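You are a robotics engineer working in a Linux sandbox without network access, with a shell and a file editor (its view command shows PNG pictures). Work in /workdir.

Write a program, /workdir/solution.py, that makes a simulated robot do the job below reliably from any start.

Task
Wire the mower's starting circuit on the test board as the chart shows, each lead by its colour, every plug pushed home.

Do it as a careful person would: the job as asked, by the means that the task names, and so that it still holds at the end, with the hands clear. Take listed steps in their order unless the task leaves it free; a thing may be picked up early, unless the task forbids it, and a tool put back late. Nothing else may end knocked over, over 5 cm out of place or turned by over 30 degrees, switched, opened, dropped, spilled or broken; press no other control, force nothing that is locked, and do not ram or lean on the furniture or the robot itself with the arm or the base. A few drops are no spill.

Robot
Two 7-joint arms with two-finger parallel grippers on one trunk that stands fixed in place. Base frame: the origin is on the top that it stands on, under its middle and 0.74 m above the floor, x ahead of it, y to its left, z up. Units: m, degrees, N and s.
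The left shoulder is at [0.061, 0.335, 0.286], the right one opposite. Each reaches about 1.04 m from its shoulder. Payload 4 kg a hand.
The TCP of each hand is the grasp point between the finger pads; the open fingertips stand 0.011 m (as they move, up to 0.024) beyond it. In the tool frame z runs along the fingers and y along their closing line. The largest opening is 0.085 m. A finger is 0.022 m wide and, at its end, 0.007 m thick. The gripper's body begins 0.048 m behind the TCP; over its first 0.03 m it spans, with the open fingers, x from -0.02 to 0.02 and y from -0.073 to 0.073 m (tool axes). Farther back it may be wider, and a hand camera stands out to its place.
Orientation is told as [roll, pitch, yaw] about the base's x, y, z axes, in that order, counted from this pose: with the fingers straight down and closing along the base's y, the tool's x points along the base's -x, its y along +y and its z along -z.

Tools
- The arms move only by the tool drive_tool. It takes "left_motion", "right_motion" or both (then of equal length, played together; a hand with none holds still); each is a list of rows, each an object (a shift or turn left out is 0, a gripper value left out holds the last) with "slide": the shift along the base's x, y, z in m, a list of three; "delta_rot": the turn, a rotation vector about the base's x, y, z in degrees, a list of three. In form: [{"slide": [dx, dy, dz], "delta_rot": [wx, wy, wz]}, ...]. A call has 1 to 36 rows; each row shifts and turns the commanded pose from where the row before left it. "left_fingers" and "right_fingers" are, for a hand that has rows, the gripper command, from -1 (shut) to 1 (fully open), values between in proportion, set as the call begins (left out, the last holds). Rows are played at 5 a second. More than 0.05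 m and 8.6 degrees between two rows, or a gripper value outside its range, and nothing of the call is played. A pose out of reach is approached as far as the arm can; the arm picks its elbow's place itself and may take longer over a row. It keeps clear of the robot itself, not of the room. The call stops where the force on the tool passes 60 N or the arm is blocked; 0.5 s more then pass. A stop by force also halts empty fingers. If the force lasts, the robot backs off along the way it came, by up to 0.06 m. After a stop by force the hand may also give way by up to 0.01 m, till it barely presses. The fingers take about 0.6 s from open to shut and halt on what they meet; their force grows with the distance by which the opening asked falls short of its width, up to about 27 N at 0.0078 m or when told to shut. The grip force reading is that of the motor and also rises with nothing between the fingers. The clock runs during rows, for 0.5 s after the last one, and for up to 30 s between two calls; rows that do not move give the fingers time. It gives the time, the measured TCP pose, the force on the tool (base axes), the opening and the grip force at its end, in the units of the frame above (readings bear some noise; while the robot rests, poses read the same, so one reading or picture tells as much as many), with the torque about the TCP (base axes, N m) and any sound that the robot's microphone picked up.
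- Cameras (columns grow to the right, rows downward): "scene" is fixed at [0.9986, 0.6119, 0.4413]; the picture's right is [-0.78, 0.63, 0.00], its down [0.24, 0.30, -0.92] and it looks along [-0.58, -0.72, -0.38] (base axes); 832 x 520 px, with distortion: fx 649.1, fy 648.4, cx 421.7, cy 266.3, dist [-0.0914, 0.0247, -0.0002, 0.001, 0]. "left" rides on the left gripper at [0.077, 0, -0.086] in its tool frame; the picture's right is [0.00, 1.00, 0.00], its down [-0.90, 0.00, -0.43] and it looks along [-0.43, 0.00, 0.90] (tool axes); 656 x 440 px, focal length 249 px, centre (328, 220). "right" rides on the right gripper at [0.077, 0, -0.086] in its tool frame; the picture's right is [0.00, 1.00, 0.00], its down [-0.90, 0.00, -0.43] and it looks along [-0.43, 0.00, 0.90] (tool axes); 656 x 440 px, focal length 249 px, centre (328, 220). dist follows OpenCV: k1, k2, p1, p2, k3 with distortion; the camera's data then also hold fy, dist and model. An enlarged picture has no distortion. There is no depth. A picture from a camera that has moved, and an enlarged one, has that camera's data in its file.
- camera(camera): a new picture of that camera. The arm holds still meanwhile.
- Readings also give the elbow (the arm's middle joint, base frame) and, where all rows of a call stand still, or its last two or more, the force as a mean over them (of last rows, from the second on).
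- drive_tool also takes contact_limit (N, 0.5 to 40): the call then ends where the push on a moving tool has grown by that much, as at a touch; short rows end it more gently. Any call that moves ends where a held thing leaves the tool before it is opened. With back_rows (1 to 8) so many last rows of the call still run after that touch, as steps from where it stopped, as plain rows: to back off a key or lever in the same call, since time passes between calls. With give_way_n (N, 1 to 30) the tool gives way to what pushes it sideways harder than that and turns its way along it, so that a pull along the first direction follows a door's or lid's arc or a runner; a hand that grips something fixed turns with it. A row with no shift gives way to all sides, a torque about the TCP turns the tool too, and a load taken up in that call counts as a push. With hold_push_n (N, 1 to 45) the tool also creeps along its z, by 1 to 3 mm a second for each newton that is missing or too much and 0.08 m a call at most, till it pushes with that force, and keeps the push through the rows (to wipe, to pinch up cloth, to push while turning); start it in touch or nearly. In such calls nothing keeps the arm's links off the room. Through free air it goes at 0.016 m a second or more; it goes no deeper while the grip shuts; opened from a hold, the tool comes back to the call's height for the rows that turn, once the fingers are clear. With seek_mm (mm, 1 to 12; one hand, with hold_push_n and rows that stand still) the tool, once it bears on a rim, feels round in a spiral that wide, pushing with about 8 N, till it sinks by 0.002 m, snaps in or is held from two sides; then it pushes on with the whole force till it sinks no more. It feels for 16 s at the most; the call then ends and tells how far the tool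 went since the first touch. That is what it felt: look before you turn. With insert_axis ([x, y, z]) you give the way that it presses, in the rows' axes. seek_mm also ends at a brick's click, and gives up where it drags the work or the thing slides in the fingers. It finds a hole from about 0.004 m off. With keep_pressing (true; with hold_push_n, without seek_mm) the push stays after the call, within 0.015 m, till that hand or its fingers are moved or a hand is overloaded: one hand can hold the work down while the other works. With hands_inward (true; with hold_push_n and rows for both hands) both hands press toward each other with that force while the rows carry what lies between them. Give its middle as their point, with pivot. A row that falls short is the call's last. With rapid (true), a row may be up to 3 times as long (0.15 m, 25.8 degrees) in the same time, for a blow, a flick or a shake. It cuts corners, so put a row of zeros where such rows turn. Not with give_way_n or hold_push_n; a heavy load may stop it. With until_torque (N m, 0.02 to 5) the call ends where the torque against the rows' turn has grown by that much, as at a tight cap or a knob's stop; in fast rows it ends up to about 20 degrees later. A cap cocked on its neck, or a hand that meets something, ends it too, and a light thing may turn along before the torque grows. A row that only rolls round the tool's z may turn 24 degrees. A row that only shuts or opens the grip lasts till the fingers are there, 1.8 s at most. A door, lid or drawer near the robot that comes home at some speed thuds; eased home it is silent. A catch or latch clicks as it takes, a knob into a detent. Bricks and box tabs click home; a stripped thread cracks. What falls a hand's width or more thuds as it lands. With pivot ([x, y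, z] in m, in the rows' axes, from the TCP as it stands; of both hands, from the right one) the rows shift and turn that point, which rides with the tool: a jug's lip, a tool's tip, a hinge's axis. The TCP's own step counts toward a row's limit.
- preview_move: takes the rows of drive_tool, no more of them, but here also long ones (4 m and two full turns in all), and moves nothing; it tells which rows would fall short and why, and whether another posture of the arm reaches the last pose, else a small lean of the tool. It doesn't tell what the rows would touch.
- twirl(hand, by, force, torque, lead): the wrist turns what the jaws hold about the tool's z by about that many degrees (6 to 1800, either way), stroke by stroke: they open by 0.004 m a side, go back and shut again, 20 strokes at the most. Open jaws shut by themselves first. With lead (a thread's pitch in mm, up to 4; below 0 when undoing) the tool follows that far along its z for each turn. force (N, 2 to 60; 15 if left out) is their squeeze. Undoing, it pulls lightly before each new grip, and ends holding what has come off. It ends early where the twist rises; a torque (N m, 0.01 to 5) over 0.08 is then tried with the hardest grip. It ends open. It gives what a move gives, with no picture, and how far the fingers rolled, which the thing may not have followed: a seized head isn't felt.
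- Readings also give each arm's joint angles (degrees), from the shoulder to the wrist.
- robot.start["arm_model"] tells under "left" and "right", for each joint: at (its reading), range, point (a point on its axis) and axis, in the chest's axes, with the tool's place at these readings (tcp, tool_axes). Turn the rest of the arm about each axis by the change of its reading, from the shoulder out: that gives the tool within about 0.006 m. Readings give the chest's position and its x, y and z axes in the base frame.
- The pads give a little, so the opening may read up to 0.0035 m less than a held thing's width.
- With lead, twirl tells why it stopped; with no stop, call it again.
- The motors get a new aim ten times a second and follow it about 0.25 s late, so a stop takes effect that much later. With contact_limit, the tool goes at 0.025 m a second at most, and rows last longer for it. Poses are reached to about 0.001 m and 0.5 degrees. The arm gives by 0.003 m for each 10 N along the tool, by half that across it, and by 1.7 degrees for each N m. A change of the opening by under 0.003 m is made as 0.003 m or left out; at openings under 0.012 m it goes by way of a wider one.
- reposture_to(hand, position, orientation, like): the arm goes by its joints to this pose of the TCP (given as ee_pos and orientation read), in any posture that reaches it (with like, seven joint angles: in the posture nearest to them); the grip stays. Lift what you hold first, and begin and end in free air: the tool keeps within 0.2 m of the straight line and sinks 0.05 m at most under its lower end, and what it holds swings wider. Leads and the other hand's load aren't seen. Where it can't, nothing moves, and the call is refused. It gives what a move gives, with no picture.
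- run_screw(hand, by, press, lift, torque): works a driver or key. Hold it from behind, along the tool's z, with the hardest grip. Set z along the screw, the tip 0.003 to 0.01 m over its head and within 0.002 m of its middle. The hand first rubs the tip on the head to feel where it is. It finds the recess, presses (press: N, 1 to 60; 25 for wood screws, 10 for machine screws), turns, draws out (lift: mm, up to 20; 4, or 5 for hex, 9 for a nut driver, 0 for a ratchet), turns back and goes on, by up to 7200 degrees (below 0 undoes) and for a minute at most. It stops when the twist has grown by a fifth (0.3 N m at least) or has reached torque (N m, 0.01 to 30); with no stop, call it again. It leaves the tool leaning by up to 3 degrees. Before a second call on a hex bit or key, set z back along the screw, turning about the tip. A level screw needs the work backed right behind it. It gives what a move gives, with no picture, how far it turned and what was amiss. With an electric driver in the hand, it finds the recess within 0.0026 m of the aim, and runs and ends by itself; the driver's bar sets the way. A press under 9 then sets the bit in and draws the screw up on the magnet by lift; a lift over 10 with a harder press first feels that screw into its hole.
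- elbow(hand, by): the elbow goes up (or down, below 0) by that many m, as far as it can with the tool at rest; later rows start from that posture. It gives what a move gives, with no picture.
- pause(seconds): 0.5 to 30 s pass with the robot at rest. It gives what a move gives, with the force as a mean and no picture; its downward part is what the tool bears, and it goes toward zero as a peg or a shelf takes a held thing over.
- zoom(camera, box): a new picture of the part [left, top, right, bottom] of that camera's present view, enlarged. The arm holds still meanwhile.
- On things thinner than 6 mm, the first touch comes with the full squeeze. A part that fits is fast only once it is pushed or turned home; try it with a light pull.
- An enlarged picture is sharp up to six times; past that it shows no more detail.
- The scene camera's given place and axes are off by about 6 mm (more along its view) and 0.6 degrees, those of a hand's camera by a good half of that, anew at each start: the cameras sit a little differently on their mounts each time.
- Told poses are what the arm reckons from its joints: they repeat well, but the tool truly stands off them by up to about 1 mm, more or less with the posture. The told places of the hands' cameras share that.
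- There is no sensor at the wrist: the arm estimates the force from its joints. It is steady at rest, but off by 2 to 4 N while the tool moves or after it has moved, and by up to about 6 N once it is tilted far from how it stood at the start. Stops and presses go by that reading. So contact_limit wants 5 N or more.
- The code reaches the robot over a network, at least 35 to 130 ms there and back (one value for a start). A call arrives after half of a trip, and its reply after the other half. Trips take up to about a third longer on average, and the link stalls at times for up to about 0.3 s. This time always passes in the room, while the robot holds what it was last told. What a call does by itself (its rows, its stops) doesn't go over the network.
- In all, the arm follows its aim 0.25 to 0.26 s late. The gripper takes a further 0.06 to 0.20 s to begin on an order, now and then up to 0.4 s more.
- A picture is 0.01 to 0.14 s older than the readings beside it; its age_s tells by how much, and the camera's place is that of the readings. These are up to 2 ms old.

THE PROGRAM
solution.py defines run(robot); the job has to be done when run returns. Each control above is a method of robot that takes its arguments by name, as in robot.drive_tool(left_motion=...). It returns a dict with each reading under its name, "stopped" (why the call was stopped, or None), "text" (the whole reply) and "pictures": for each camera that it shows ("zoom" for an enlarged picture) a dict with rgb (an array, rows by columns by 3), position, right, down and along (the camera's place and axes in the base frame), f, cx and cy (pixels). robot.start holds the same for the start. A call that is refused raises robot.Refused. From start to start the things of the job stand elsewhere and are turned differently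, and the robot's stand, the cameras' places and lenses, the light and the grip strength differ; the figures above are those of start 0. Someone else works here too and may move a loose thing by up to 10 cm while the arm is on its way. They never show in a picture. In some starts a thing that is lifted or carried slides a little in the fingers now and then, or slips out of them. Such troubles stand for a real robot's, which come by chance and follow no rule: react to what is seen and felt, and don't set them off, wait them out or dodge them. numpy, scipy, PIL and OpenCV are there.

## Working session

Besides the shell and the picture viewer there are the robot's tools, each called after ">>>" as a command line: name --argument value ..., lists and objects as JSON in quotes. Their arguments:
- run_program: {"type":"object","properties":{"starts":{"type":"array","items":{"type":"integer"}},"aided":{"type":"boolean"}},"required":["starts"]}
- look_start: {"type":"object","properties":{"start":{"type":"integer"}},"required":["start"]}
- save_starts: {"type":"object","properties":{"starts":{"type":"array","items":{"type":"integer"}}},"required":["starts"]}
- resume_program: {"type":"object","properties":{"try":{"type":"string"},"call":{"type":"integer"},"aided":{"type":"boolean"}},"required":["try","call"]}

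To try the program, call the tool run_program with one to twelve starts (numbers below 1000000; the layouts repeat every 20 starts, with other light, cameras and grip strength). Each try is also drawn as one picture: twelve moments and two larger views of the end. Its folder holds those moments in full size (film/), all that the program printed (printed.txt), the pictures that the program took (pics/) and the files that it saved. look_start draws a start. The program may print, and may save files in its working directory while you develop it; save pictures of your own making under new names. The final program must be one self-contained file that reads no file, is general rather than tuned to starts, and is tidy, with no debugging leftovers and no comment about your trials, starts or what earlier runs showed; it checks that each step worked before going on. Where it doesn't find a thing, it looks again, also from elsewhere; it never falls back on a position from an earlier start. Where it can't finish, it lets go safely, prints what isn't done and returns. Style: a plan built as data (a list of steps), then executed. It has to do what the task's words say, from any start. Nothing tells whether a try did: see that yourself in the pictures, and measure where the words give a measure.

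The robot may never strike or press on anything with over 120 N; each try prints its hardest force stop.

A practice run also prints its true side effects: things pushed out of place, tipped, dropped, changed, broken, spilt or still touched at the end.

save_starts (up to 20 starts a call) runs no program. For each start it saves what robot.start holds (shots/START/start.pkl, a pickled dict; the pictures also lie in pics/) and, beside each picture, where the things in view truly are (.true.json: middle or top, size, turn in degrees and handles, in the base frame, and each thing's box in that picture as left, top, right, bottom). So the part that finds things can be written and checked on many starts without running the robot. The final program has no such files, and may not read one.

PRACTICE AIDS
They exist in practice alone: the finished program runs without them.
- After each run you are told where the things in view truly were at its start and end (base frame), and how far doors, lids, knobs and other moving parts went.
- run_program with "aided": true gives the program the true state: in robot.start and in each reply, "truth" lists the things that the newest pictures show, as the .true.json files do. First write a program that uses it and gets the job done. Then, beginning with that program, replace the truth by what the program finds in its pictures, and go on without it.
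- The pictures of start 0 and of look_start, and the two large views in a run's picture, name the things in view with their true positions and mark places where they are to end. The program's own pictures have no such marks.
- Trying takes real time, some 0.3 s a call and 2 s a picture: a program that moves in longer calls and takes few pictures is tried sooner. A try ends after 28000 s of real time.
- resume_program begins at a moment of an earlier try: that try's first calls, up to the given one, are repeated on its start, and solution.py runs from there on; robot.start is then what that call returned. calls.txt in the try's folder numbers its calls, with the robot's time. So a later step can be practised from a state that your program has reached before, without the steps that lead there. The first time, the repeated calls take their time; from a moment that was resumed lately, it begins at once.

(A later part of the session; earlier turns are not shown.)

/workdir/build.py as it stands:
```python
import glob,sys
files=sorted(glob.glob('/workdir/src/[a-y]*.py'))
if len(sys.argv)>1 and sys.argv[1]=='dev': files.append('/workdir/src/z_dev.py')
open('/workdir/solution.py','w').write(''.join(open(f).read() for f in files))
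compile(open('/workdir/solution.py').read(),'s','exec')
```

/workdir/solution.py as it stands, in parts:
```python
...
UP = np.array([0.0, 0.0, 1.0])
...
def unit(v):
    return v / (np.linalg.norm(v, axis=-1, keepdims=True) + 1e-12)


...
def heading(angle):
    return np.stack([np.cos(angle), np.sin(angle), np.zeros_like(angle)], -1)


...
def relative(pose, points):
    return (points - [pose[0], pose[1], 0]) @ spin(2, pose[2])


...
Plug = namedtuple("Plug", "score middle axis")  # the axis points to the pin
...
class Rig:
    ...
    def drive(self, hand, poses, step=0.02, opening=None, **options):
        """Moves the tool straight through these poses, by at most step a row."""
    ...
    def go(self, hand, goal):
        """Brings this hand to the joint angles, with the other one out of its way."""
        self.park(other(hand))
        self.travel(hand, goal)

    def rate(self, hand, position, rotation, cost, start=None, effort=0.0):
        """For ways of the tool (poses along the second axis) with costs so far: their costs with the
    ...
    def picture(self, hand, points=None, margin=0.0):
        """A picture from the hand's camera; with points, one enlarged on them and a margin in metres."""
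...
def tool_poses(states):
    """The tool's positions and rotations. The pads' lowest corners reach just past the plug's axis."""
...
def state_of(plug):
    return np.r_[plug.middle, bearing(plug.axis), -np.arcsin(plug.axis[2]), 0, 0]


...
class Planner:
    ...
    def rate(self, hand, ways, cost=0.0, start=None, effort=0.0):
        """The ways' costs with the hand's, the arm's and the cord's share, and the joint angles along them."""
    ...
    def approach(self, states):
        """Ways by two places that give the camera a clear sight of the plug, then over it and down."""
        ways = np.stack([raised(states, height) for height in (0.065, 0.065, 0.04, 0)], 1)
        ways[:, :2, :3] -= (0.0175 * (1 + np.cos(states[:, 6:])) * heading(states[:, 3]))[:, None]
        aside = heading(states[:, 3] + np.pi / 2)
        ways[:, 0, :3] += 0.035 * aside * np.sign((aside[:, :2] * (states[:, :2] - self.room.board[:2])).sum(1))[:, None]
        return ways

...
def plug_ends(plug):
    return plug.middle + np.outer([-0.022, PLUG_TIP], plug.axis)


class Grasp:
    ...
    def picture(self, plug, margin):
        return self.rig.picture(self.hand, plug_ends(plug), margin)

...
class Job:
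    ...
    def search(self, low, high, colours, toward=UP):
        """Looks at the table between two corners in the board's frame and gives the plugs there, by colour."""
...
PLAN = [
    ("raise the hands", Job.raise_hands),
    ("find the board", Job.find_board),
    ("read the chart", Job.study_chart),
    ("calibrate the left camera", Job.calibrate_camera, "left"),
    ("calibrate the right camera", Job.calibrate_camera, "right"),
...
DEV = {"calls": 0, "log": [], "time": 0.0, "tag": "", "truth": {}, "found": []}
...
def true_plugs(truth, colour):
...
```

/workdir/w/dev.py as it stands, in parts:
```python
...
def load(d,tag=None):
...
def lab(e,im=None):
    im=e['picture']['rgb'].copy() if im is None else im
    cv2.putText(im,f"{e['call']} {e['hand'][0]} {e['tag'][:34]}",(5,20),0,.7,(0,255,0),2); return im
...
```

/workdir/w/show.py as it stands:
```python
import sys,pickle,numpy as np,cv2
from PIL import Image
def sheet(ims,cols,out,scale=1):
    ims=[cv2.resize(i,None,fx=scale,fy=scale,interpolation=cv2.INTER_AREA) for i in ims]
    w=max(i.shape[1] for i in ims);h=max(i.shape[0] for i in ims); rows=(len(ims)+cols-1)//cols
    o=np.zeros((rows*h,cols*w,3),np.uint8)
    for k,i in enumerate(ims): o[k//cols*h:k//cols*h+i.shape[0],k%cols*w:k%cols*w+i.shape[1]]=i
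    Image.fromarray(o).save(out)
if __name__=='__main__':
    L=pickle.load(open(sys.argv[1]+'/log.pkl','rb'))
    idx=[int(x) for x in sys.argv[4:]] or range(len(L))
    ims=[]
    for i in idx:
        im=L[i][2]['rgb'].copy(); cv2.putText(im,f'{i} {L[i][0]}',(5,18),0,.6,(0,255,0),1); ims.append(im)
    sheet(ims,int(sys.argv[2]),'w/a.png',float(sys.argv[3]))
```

```bash
cd /workdir && grep -h 'found black' runs/015_start*/notes.txt | cut -c1-200; python3 - <<'E'
import sys; sys.path.insert(0,'w')
from dev import *
L=load('runs/015_start10'); 
print([(e['call'],e['tag'][:6]) for e in L if e['call']>365][:30])
ims=[lab(e) for e in L if e['call'] in (56,369,429,459,476,373)]
sheet(ims,3,'w/a.png',0.72)
E
```

```text
[51 t108] found black []
[59 t130] found black [(0.38, [0.126, -0.257, 0.006], -10), (0.33, [0.118, -0.304, 0.006], -9)]
[314 t601] found black [(0.28, [0.117, -0.286, 0.006], 5), (0.27, [0.131, -0.261, 0.006], -15)]
[345 t650] found black [(0.33, [0.061, -0.261, 0.006], -11)]
[52 t104] found black []
[60 t127] found black [(0.3, [0.014, -0.285, 0.006], -16)]
[413 t738] found black [(0.41, [0.014, -0.282, 0.006], -17), (0.29, [0.002, -0.328, 0.006], -15)]
[451 t807] found black [(0.29, [-0.007, -0.318, 0.006], -49)]
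[49 t106] found black [(0.33, [-0.033, 0.486, 0.006], -7), (0.26, [-0.076, 0.283, 0.006], -175), (0.25, [-0.081, 0.491, 0.006], 172)]
[56 t121] found black [(0.34, [0.018, -0.253, 0.006], -25), (0.27, [-0.001, -0.297, 0.006], -25)]
[368 t645] found black []
[374 t649] found black []
[381 t656] found black []
[388 t668] found black [(0.33, [0.028, -0.259, 0.006], -35), (0.26, [-0.026, -0.222, 0.006], 140)]
[408 t709] found black [(0.31, [0.026, -0.255, 0.006], -32)]
[416 t728] found black [(0.31, [0.022, -0.253, 0.006], -28)]
[423 t740] found black [(0.26, [0.09, 0.004, 0.018], -85)]
[439 t775] found black [(0.29, [-0.005, -0.236, 0.006], 149)]
[445 t780] found black []
[452 t788] found black [(0.29, [0.001, -0.295, 0.006], -22)]
[469 t820] found black [(0.38, [0.023, -0.249, 0.006], -19), (0.25, [-0.05, -0.221, 0.006], -45)]
[50 t108] found black []
[57 t125] found black [(0.38, [0.151, -0.259, 0.006], -1)]
[303 t522] found black [(0.26, [0.148, -0.318, 0.006], -6), (0.25, [0.152, -0.262, 0.006], -4)]
[346 t598] found black [(0.26, [0.088, -0.3, 0.006], -16)]
[(367, 'search'), (368, 'search'), (370, 'search'), (371, 'search'), (372, 'search'), (373, 'search'), (374, 'search'), (377, 'search'), (378, 'search'), (379, 'search'), (380, 'search'), (381, 'search'), (384, 'search'), (385, 'search'), (386, 'search'), (387, 'search'), (388, 'search'), (395, 'take'), (397, 'take'), (407, 'search'), (408, 'search'), (412, 'search'), (413, 'search'), (414, 'search'), (415, 'search'), (416, 'search'), (419, 'search'), (420, 'search'), (421, 'search'), (422, 'search')]
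```

View /workdir/w/a.png

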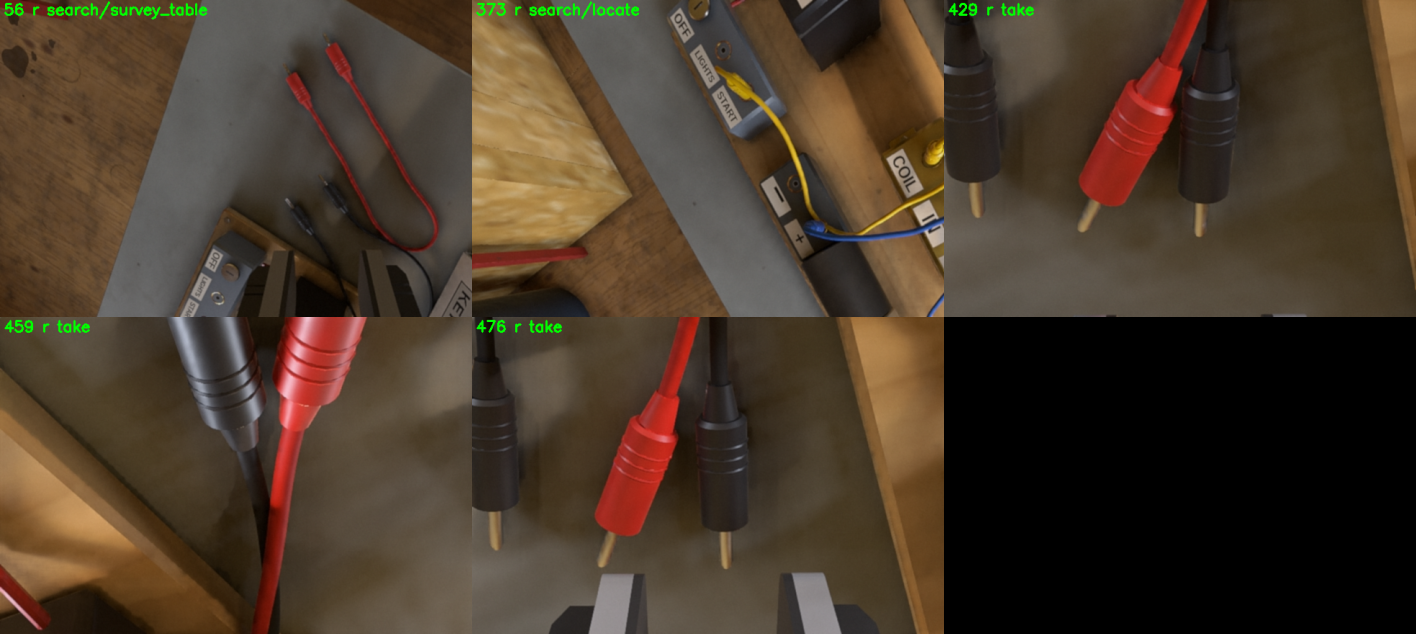

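```bash
cd /workdir && cat > w/collect.py <<'E'


def collect(job):
    rig = job.rig
    T = [t for t in true_plugs(DEV["truth"], "black")]
    if not T:
        return
    seen = relative(job.room.board, np.array([t[0] for t in T]))[:, :2].mean(0)
    for attempt in range(3):
        toward = unit(UP + 0.5 * min(attempt, 1) * heading(job.room.board[2] + 2.2 * (attempt - 1)))
        job.search(seen - 0.12, seen + 0.12, ["black"], toward)
    planner = job.planner("black", None, False)
    for (c, u, t), grips in zip(T, ([(41, 0)], [(23, 180)])):
        state = state_of(Plug(0, c - 0.004 * u, u))
        for hand in ("right", "left"):
            states = planner.grips(hand, state, np.radians(grips), 1)[0]
            if len(states):
                ways = planner.approach(states)
                joints = planner.rate(hand, ways, np.zeros(1), rig.joints(hand), 0.03)[1][0]
                rig.go(hand, joints[0])
                take(job, hand, c, u)
                rig.drive(hand, [tool_poses(ways[0, 1])])
                take(job, hand, c, u)
                break


def take(job, hand, c, u):
    job.rig.picture(hand, plug_ends(Plug(0, c - 0.004 * u, u)), 0.015)


PLAN[6:] = [("collect", collect)]
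E
python3 build.py dev && cat w/collect.py >> solution.py
```

```text
(no output)
```

>>> run_program --starts '[102,103,104,105,106,107,108,109,111,112,113,115]' --aided true

```text
start 102: the program ran to its end; ended at 166 s after 79 calls; force stops 0; side effects: none; picture: runs/016_start102/film.png
truly, at the start (base frame, m): red lead middle [0.172, -0.95, 0.0]; red plug middle [0.292, -0.913, 0.006], turned 118.0 degrees; red plug middle [0.269, -0.871, 0.006], turned 118.0 degrees; blue lead middle [0.291, -0.254, 0.003]; blue plug middle [0.367, -0.331, 0.006], turned 73.0 degrees; blue plug middle [0.381, -0.285, 0.006], turned 73.0 degrees; black lead middle [0.102, -0.845, 0.003]; black plug middle [0.215, -0.792, 0.006], turned 126.0 degrees; black plug middle [0.187, -0.753, 0.006], turned 126.0 degrees; yellow lead middle [0.177, -0.096, 0.003]; yellow plug middle [0.275, -0.166, 0.006], turned 66.0 degrees; yellow plug middle [0.295, -0.123, 0.006], turned 66.0 degrees; rusty rewind spring middle [0.332, 0.09, 0.006], turned 90.0 degrees
truly, at the end (base frame, m): red lead middle [0.172, -0.95, 0.0]; red plug middle [0.292, -0.913, 0.006], turned 118.0 degrees; red plug middle [0.269, -0.871, 0.006], turned 118.0 degrees; blue lead middle [0.291, -0.254, 0.003]; blue plug middle [0.367, -0.331, 0.006], turned 73.0 degrees; blue plug middle [0.381, -0.285, 0.006], turned 73.0 degrees; black lead middle [0.102, -0.845, 0.003]; black plug middle [0.215, -0.792, 0.006], turned 126.0 degrees; black plug middle [0.187, -0.753, 0.006], turned 126.0 degrees; yellow lead middle [0.177, -0.096, 0.003]; yellow plug middle [0.275, -0.166, 0.006], turned 66.0 degrees; yellow plug middle [0.295, -0.123, 0.006], turned 66.0 degrees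; wiring chart middle [-0.056, -0.614, 0.133], turned 78.0 degrees

start 103: the program ran to its end; ended at 174 s after 86 calls; force stops 0; side effects: none; picture: runs/016_start103/film.png
truly, at the start (base frame, m): red lead middle [0.341, -0.446, 0.003]; red plug middle [0.451, -0.511, 0.006], turned 68.0 degrees; red plug middle [0.461, -0.469, 0.006], turned 70.0 degrees; blue lead middle [0.359, 0.202, 0.003]; blue plug middle [0.455, 0.158, 0.006], turned 79.0 degrees; blue plug middle [0.464, 0.205, 0.006], turned 79.0 degrees; black lead middle [0.419, -0.396, 0.004]; black plug middle [0.543, -0.383, 0.006], turned 106.0 degrees; black plug middle [0.529, -0.336, 0.006], turned 106.0 degrees; yellow lead middle [0.355, 0.27, 0.003]; yellow plug middle [0.479, 0.277, 0.006], turned 117.0 degrees; yellow plug middle [0.457, 0.319, 0.006], turned 117.0 degrees; wiring chart middle [0.179, 0.027, 0.133], turned 86.0 degrees
truly, at the end (base frame, m): red lead middle [0.341, -0.446, 0.003]; red plug middle [0.451, -0.511, 0.006], turned 68.0 degrees; red plug middle [0.461, -0.469, 0.006], turned 70.0 degrees; blue lead middle [0.359, 0.202, 0.003]; blue plug middle [0.455, 0.158, 0.006], turned 79.0 degrees; blue plug middle [0.464, 0.205, 0.006], turned 79.0 degrees; black lead middle [0.419, -0.396, 0.004]; black plug middle [0.543, -0.383, 0.006], turned 106.0 degrees; black plug middle [0.529, -0.336, 0.006], turned 106.0 degrees; yellow lead middle [0.355, 0.27, 0.003]; yellow plug middle [0.479, 0.277, 0.006], turned 117.0 degrees; yellow plug middle [0.457, 0.319, 0.006], turned 117.0 degrees; leaflet middle [0.093, 0.79, 0.133], turned 90.0 degrees

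start 104: the program ran to its end; ended at 170 s after 85 calls; force stops 0; side effects: none; picture: runs/016_start104/film.png
truly, at the start (base frame, m): red lead middle [0.448, -0.452, 0.003]; red plug middle [0.563, -0.502, 0.006], turned 77.0 degrees; red plug middle [0.573, -0.455, 0.006], turned 77.0 degrees; blue lead middle [0.473, 0.128, 0.003]; blue plug middle [0.57, 0.09, 0.006], turned 109.0 degrees; blue plug middle [0.554, 0.136, 0.006], turned 109.0 degrees; black lead middle [0.434, -0.38, 0.003]; black plug middle [0.553, -0.417, 0.006], turned 83.0 degrees; black plug middle [0.559, -0.37, 0.006], turned 83.0 degrees; yellow lead middle [0.379, 0.263, 0.003]; yellow plug middle [0.498, 0.248, 0.006], turned 94.0 degrees; yellow plug middle [0.495, 0.296, 0.006], turned 94.0 degrees; wiring chart middle [0.171, -0.002, 0.133], turned 89.0 degrees
truly, at the end (base frame, m): red lead middle [0.448, -0.452, 0.003]; red plug middle [0.563, -0.502, 0.006], turned 77.0 degrees; red plug middle [0.573, -0.455, 0.006], turned 77.0 degrees; blue lead middle [0.473, 0.128, 0.003]; blue plug middle [0.57, 0.09, 0.006], turned 109.0 degrees; blue plug middle [0.554, 0.136, 0.006], turned 109.0 degrees; black lead middle [0.434, -0.38, 0.003]; black plug middle [0.553, -0.417, 0.006], turned 83.0 degrees; black plug middle [0.559, -0.37, 0.006], turned 83.0 degrees; yellow lead middle [0.379, 0.263, 0.003]; yellow plug middle [0.498, 0.248, 0.006], turned 94.0 degrees; yellow plug middle [0.495, 0.296, 0.006], turned 94.0 degrees

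start 105: the program ran to its end; ended at 194 s after 92 calls; force stops 0; side effects: none; picture: runs/016_start105/film.png
truly, at the start (base frame, m): red lead middle [0.162, -0.916, 0.003]; red plug middle [0.287, -0.925, 0.006], turned 97.0 degrees; red plug middle [0.282, -0.878, 0.006], turned 97.0 degrees; blue lead middle [0.122, -0.231, 0.003]; black lead middle [0.252, -0.736, 0.003]; black plug middle [0.368, -0.767, 0.006], turned 77.0 degrees; black plug middle [0.379, -0.72, 0.006], turned 77.0 degrees; yellow lead middle [0.259, -0.198, 0.003]; yellow plug middle [0.37, -0.241, 0.006], turned 117.0 degrees; yellow plug middle [0.348, -0.198, 0.006], turned 117.0 degrees; rusty rewind spring middle [0.332, 0.09, 0.006], turned 90.0 degrees
truly, at the end (base frame, m): red lead middle [0.162, -0.916, 0.003]; red plug middle [0.287, -0.925, 0.006], turned 97.0 degrees; red plug middle [0.282, -0.878, 0.006], turned 97.0 degrees; blue lead middle [0.122, -0.231, 0.003]; black lead middle [0.252, -0.736, 0.003]; black plug middle [0.368, -0.767, 0.006], turned 77.0 degrees; black plug middle [0.379, -0.72, 0.006], turned 77.0 degrees; yellow lead middle [0.259, -0.198, 0.003]; yellow plug middle [0.37, -0.241, 0.006], turned 117.0 degrees; yellow plug middle [0.348, -0.198, 0.006], turned 117.0 degrees
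TROUBLE in read the chart the chart couldn't be read

start 106: the program ran to its end; ended at 162 s after 78 calls; force stops 0; side effects: none; picture: runs/016_start106/film.png
truly, at the start (base frame, m): red lead middle [0.109, -0.839, 0.003]; red plug middle [0.233, -0.838, 0.006], turned 98.0 degrees; red plug middle [0.226, -0.79, 0.006], turned 98.0 degrees; blue lead middle [0.149, -0.223, 0.003]; blue plug middle [0.253, -0.243, 0.006], turned 92.0 degrees; blue plug middle [0.251, -0.195, 0.006], turned 92.0 degrees; black lead middle [0.219, -0.775, 0.003]; black plug middle [0.341, -0.789, 0.006], turned 88.0 degrees; black plug middle [0.343, -0.742, 0.006], turned 88.0 degrees; yellow lead middle [0.252, -0.11, 0.003]; yellow plug middle [0.372, -0.112, 0.006], turned 100.0 degrees; yellow plug middle [0.364, -0.065, 0.006], turned 100.0 degrees; rusty rewind spring middle [0.332, 0.09, 0.006], turned 90.0 degrees
truly, at the end (base frame, m): red lead middle [0.109, -0.839, 0.003]; red plug middle [0.233, -0.838, 0.006], turned 98.0 degrees; red plug middle [0.226, -0.79, 0.006], turned 98.0 degrees; blue lead middle [0.149, -0.223, 0.003]; blue plug middle [0.251, -0.195, 0.006], turned 92.0 degrees; black lead middle [0.219, -0.775, 0.003]; black plug middle [0.341, -0.789, 0.006], turned 88.0 degrees; black plug middle [0.343, -0.742, 0.006], turned 88.0 degrees; yellow lead middle [0.252, -0.11, 0.003]; yellow plug middle [0.372, -0.112, 0.006], turned 100.0 degrees; yellow plug middle [0.364, -0.065, 0.006], turned 100.0 degrees; wiring chart middle [-0.066, -0.627, 0.133], turned 102.0 degrees

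start 107: the program ran to its end; ended at 161 s after 79 calls; force stops 0; side effects: none; picture: runs/016_start107/film.png
truly, at the start (base frame, m): red lead middle [0.161, -0.848, 0.003]; red plug middle [0.276, -0.897, 0.006], turned 78.0 degrees; red plug middle [0.286, -0.85, 0.006], turned 78.0 degrees; blue lead middle [0.119, -0.246, 0.003]; blue plug middle [0.223, -0.259, 0.006], turned 96.0 degrees; blue plug middle [0.219, -0.212, 0.006], turned 96.0 degrees; black lead middle [0.261, -0.818, 0.003]; black plug middle [0.386, -0.837, 0.006], turned 121.0 degrees; black plug middle [0.362, -0.796, 0.006], turned 121.0 degrees; yellow lead middle [0.137, -0.052, 0.003]; yellow plug middle [0.239, -0.112, 0.006], turned 68.0 degrees; yellow plug middle [0.257, -0.068, 0.006], turned 68.0 degrees; rusty rewind spring middle [0.332, 0.09, 0.006], turned 90.0 degrees; yellow scrap tray middle [0.142, 0.06, 0.014], turned 90.0 degrees; rope reel middle [0.212, 0.21, 0.014], turned 90.0 degrees
truly, at the end (base frame, m): red lead middle [0.161, -0.848, 0.003]; red plug middle [0.276, -0.897, 0.006], turned 78.0 degrees; red plug middle [0.286, -0.85, 0.006], turned 78.0 degrees; blue lead middle [0.119, -0.246, 0.003]; blue plug middle [0.223, -0.259, 0.006], turned 96.0 degrees; blue plug middle [0.219, -0.212, 0.006], turned 96.0 degrees; black lead middle [0.261, -0.818, 0.003]; black plug middle [0.386, -0.837, 0.006], turned 121.0 degrees; black plug middle [0.362, -0.796, 0.006], turned 121.0 degrees; yellow lead middle [0.137, -0.052, 0.003]; yellow plug middle [0.239, -0.112, 0.006], turned 68.0 degrees; yellow plug middle [0.257, -0.068, 0.006], turned 68.0 degrees

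start 108: the program ran to its end; ended at 166 s after 79 calls; force stops 0; side effects: none; picture: runs/016_start108/film.png
truly, at the start (base frame, m): red lead middle [0.128, -0.926, 0.003]; red plug middle [0.253, -0.92, 0.006], turned 104.0 degrees; red plug middle [0.242, -0.873, 0.006], turned 104.0 degrees; blue lead middle [0.207, -0.189, 0.003]; blue plug middle [0.303, -0.235, 0.006], turned 78.0 degrees; blue plug middle [0.313, -0.188, 0.006], turned 78.0 degrees; black lead middle [0.266, -0.749, 0.003]; black plug middle [0.38, -0.733, 0.006], turned 95.0 degrees; black plug middle [0.376, -0.685, 0.006], turned 95.0 degrees; yellow lead middle [0.113, -0.09, 0.003]; yellow plug middle [0.232, -0.106, 0.006], turned 94.0 degrees; yellow plug middle [0.229, -0.058, 0.006], turned 94.0 degrees; rusty rewind spring middle [0.332, 0.09, 0.006], turned 90.0 degrees
truly, at the end (base frame, m): red lead middle [0.128, -0.926, 0.003]; red plug middle [0.253, -0.92, 0.006], turned 104.0 degrees; red plug middle [0.242, -0.873, 0.006], turned 104.0 degrees; blue lead middle [0.207, -0.189, 0.003]; blue plug middle [0.303, -0.235, 0.006], turned 78.0 degrees; blue plug middle [0.313, -0.188, 0.006], turned 78.0 degrees; black lead middle [0.266, -0.749, 0.003]; black plug middle [0.38, -0.733, 0.006], turned 95.0 degrees; black plug middle [0.376, -0.685, 0.006], turned 95.0 degrees; yellow lead middle [0.113, -0.09, 0.003]; yellow plug middle [0.232, -0.106, 0.006], turned 94.0 degrees; yellow plug middle [0.229, -0.058, 0.006], turned 94.0 degrees; wiring chart middle [-0.055, -0.612, 0.133], turned 97.0 degrees

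start 109: the program ran to its end; ended at 173 s after 82 calls; force stops 0; side effects: none; picture: runs/016_start109/film.png
truly, at the start (base frame, m): red lead middle [0.232, -0.842, 0.003]; red plug middle [0.334, -0.898, 0.006], turned 57.0 degrees; red plug middle [0.36, -0.858, 0.006], turned 57.0 degrees; blue lead middle [0.299, -0.262, 0.003]; blue plug middle [0.363, -0.343, 0.006], turned 94.0 degrees; blue plug middle [0.36, -0.295, 0.006], turned 94.0 degrees; black lead middle [0.12, -0.775, 0.003]; black plug middle [0.239, -0.814, 0.006], turned 83.0 degrees; black plug middle [0.245, -0.766, 0.006], turned 83.0 degrees; yellow lead middle [0.185, -0.141, 0.003]; yellow plug middle [0.305, -0.132, 0.006], turned 106.0 degrees; yellow plug middle [0.292, -0.085, 0.006], turned 106.0 degrees; rusty rewind spring middle [0.332, 0.09, 0.006], turned 90.0 degrees; wiring chart middle [-0.086, -0.612, 0.133], turned 89.0 degrees; yellow scrap tray middle [0.142, 0.06, 0.014], turned 90.0 degrees; rope reel middle [0.212, 0.21, 0.014], turned 90.0 degrees
truly, at the end (base frame, m): red lead middle [0.232, -0.842, 0.003]; red plug middle [0.334, -0.898, 0.006], turned 57.0 degrees; red plug middle [0.36, -0.858, 0.006], turned 57.0 degrees; blue lead middle [0.299, -0.262, 0.003]; blue plug middle [0.363, -0.343, 0.006], turned 94.0 degrees; blue plug middle [0.36, -0.295, 0.006], turned 94.0 degrees; black lead middle [0.12, -0.775, 0.003]; black plug middle [0.239, -0.814, 0.006], turned 83.0 degrees; black plug middle [0.245, -0.766, 0.006], turned 83.0 degrees; yellow lead middle [0.185, -0.141, 0.003]; yellow plug middle [0.305, -0.132, 0.006], turned 106.0 degrees; yellow plug middle [0.292, -0.085, 0.006], turned 106.0 degrees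; wiring chart middle [-0.086, -0.612, 0.133], turned 89.0 degrees

start 111: the program ran to its end; ended at 172 s after 85 calls; force stops 0; side effects: none; picture: runs/016_start111/film.png
truly, at the start (base frame, m): red lead middle [0.441, -0.526, 0.003]; red plug middle [0.566, -0.519, 0.006], turned 104.0 degrees; red plug middle [0.554, -0.472, 0.006], turned 104.0 degrees; blue lead middle [0.479, 0.2, 0.003]; blue plug middle [0.576, 0.162, 0.006], turned 78.0 degrees; blue plug middle [0.586, 0.209, 0.006], turned 78.0 degrees; black lead middle [0.37, -0.416, 0.003]; black plug middle [0.494, -0.401, 0.006], turned 107.0 degrees; black plug middle [0.48, -0.355, 0.006], turned 107.0 degrees; yellow lead middle [0.33, 0.326, 0.003]; yellow plug middle [0.413, 0.239, 0.006], turned 55.0 degrees; yellow plug middle [0.44, 0.279, 0.006], turned 55.0 degrees; wiring chart middle [0.168, 0.005, 0.133], turned 87.0 degrees
truly, at the end (base frame, m): red lead middle [0.441, -0.526, 0.003]; red plug middle [0.566, -0.519, 0.006], turned 104.0 degrees; red plug middle [0.554, -0.472, 0.006], turned 104.0 degrees; blue lead middle [0.479, 0.2, 0.003]; blue plug middle [0.576, 0.162, 0.006], turned 78.0 degrees; blue plug middle [0.586, 0.209, 0.006], turned 78.0 degrees; black lead middle [0.37, -0.416, 0.003]; black plug middle [0.494, -0.401, 0.006], turned 107.0 degrees; black plug middle [0.48, -0.355, 0.006], turned 107.0 degrees; yellow lead middle [0.33, 0.326, 0.003]; yellow plug middle [0.413, 0.239, 0.006], turned 55.0 degrees; yellow plug middle [0.44, 0.279, 0.006], turned 55.0 degrees

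start 112: the program ran to its end; ended at 173 s after 86 calls; force stops 0; side effects: none; picture: runs/016_start112/film.png
truly, at the start (base frame, m): red lead middle [0.445, -0.432, 0.003]; red plug middle [0.57, -0.425, 0.006], turned 104.0 degrees; red plug middle [0.558, -0.378, 0.006], turned 104.0 degrees; blue lead middle [0.497, 0.231, 0.003]; blue plug middle [0.579, 0.165, 0.006], turned 98.0 degrees; blue plug middle [0.573, 0.213, 0.006], turned 98.0 degrees; black lead middle [0.31, -0.282, 0.003]; black plug middle [0.435, -0.29, 0.006], turned 97.0 degrees; black plug middle [0.429, -0.242, 0.006], turned 97.0 degrees; yellow lead middle [0.313, 0.45, 0.003]; yellow plug middle [0.406, 0.375, 0.006], turned 62.0 degrees; yellow plug middle [0.429, 0.417, 0.006], turned 61.0 degrees; wiring chart middle [0.175, -0.029, 0.133], turned 95.0 degrees
truly, at the end (base frame, m): red lead middle [0.445, -0.432, 0.003]; red plug middle [0.57, -0.425, 0.006], turned 104.0 degrees; red plug middle [0.558, -0.378, 0.006], turned 104.0 degrees; blue lead middle [0.497, 0.231, 0.003]; blue plug middle [0.579, 0.165, 0.006], turned 98.0 degrees; blue plug middle [0.573, 0.213, 0.006], turned 98.0 degrees; black lead middle [0.31, -0.282, 0.003]; black plug middle [0.435, -0.29, 0.006], turned 97.0 degrees; black plug middle [0.429, -0.242, 0.006], turned 97.0 degrees; yellow lead middle [0.313, 0.45, 0.003]; yellow plug middle [0.406, 0.375, 0.006], turned 62.0 degrees; yellow plug middle [0.429, 0.417, 0.006], turned 61.0 degrees; wiring chart middle [0.175, -0.029, 0.133], turned 95.0 degrees

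start 113: the program ran to its end; ended at 199 s after 90 calls; force stops 0; side effects: none; picture: runs/016_start113/film.png
truly, at the start (base frame, m): red lead middle [0.345, -0.458, 0.003]; red plug middle [0.451, -0.525, 0.006], turned 68.0 degrees; red plug middle [0.468, -0.48, 0.006], turned 68.0 degrees; blue lead middle [0.309, 0.27, 0.003]; blue plug middle [0.409, 0.234, 0.006], turned 83.0 degrees; blue plug middle [0.414, 0.281, 0.006], turned 83.0 degrees; black lead middle [0.4, -0.376, 0.003]; black plug middle [0.52, -0.414, 0.006], turned 83.0 degrees; black plug middle [0.525, -0.366, 0.006], turned 83.0 degrees; yellow lead middle [0.45, 0.386, 0.003]; yellow plug middle [0.529, 0.311, 0.006], turned 59.0 degrees; yellow plug middle [0.553, 0.352, 0.006], turned 59.0 degrees; wiring chart middle [0.183, 0.029, 0.133], turned 84.0 degrees
truly, at the end (base frame, m): red lead middle [0.345, -0.458, 0.003]; red plug middle [0.451, -0.525, 0.006], turned 68.0 degrees; red plug middle [0.468, -0.48, 0.006], turned 68.0 degrees; blue lead middle [0.309, 0.27, 0.003]; blue plug middle [0.409, 0.234, 0.006], turned 83.0 degrees; blue plug middle [0.414, 0.281, 0.006], turned 83.0 degrees; black lead middle [0.4, -0.376, 0.003]; black plug middle [0.52, -0.414, 0.006], turned 83.0 degrees; black plug middle [0.525, -0.366, 0.006], turned 83.0 degrees; yellow lead middle [0.45, 0.386, 0.003]; yellow plug middle [0.529, 0.311, 0.006], turned 59.0 degrees; yellow plug middle [0.553, 0.352, 0.006], turned 59.0 degrees

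start 115: the program ran to its end; ended at 212 s after 98 calls; force stops 0; side effects: none; picture: runs/016_start115/film.png
truly, at the start (base frame, m): red lead middle [0.105, -0.66, 0.003]; red plug middle [0.228, -0.682, 0.006], turned 91.0 degrees; red plug middle [0.227, -0.634, 0.006], turned 91.0 degrees; blue lead middle [0.242, -0.158, 0.003]; blue plug middle [0.35, -0.14, 0.006], turned 128.0 degrees; blue plug middle [0.321, -0.103, 0.006], turned 128.0 degrees; black lead middle [0.259, -0.737, 0.003]; black plug middle [0.377, -0.695, 0.006], turned 120.0 degrees; black plug middle [0.352, -0.654, 0.006], turned 120.0 degrees; yellow lead middle [0.179, -0.007, 0.003]; yellow plug middle [0.3, -0.004, 0.006], turned 103.0 degrees; yellow plug middle [0.289, 0.043, 0.006], turned 103.0 degrees; rusty rewind spring middle [0.332, 0.19, 0.006], turned 90.0 degrees
truly, at the end (base frame, m): red lead middle [0.105, -0.66, 0.003]; red plug middle [0.228, -0.682, 0.006], turned 91.0 degrees; red plug middle [0.227, -0.634, 0.006], turned 91.0 degrees; blue lead middle [0.242, -0.158, 0.003]; blue plug middle [0.35, -0.14, 0.006], turned 128.0 degrees; blue plug middle [0.321, -0.103, 0.006], turned 128.0 degrees; black lead middle [0.259, -0.737, 0.003]; black plug middle [0.377, -0.695, 0.006], turned 120.0 degrees; black plug middle [0.352, -0.654, 0.006], turned 120.0 degrees; yellow lead middle [0.179, -0.007, 0.003]; yellow plug middle [0.3, -0.004, 0.006], turned 103.0 degrees; yellow plug middle [0.289, 0.043, 0.006], turned 103.0 degrees
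TROUBLE in read the chart the chart couldn't be read
```

```bash
cd /workdir; ls; ls src w runs; wc -l src/*.py; cat build.py
```

```text
build.py
pics
runs
shots
solution.py
src
start0
w
runs:
002_start0
003_start0
004_start0
005_start0
006_start0
007_start0
008_start0
010_start0
011_start0
012_start0
012_start2
012_start5
013_start1
013_start10
013_start14
013_start29
014_start0
014_start14
015_start0
015_start1
015_start10
015_start14
016_start102
016_start103
016_start104
016_start105
016_start106
016_start107
016_start108
016_start109
016_start111
016_start112
016_start113
016_start115

src:
a_model.py
b_vision.py
b_vision2.py
c_arm.py
d_rig.py
e_plan.py
e_touch.py
f_job.py
g_run.py
z_dev.py

w:
R.pkl
a.png
b.png
ba.pkl
ba.py
c.pkl
collect.py
dev.py
iktest.py
lib0.py
map_10.png
map_14.png
map_29.png
map_t1.png
model.py
mont.py
prof.py
r.png
sc0.png
sc1.png
sc2.png
sc3.png
sc4.png
show.py
src_ctx3
t1.py
t10.py
t11.py
t12.py
t13.py
t14.py
t2.py
t3.py
t4.py
t5.py
t6.py
t7.py
t8.py
t9.py
util.py
wire.py
  163 src/a_model.py
  319 src/b_vision.py
  194 src/b_vision2.py
  167 src/c_arm.py
  201 src/d_rig.py
  226 src/e_plan.py
  160 src/e_touch.py
  243 src/f_job.py
   15 src/g_run.py
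  148 src/z_dev.py
 1836 total
import glob,sys
files=sorted(glob.glob('/workdir/src/[a-y]*.py'))
if len(sys.argv)>1 and sys.argv[1]=='dev': files.append('/workdir/src/z_dev.py')
open('/workdir/solution.py','w').write(''.join(open(f).read() for f in files))
compile(open('/workdir/solution.py').read(),'s','exec')
```

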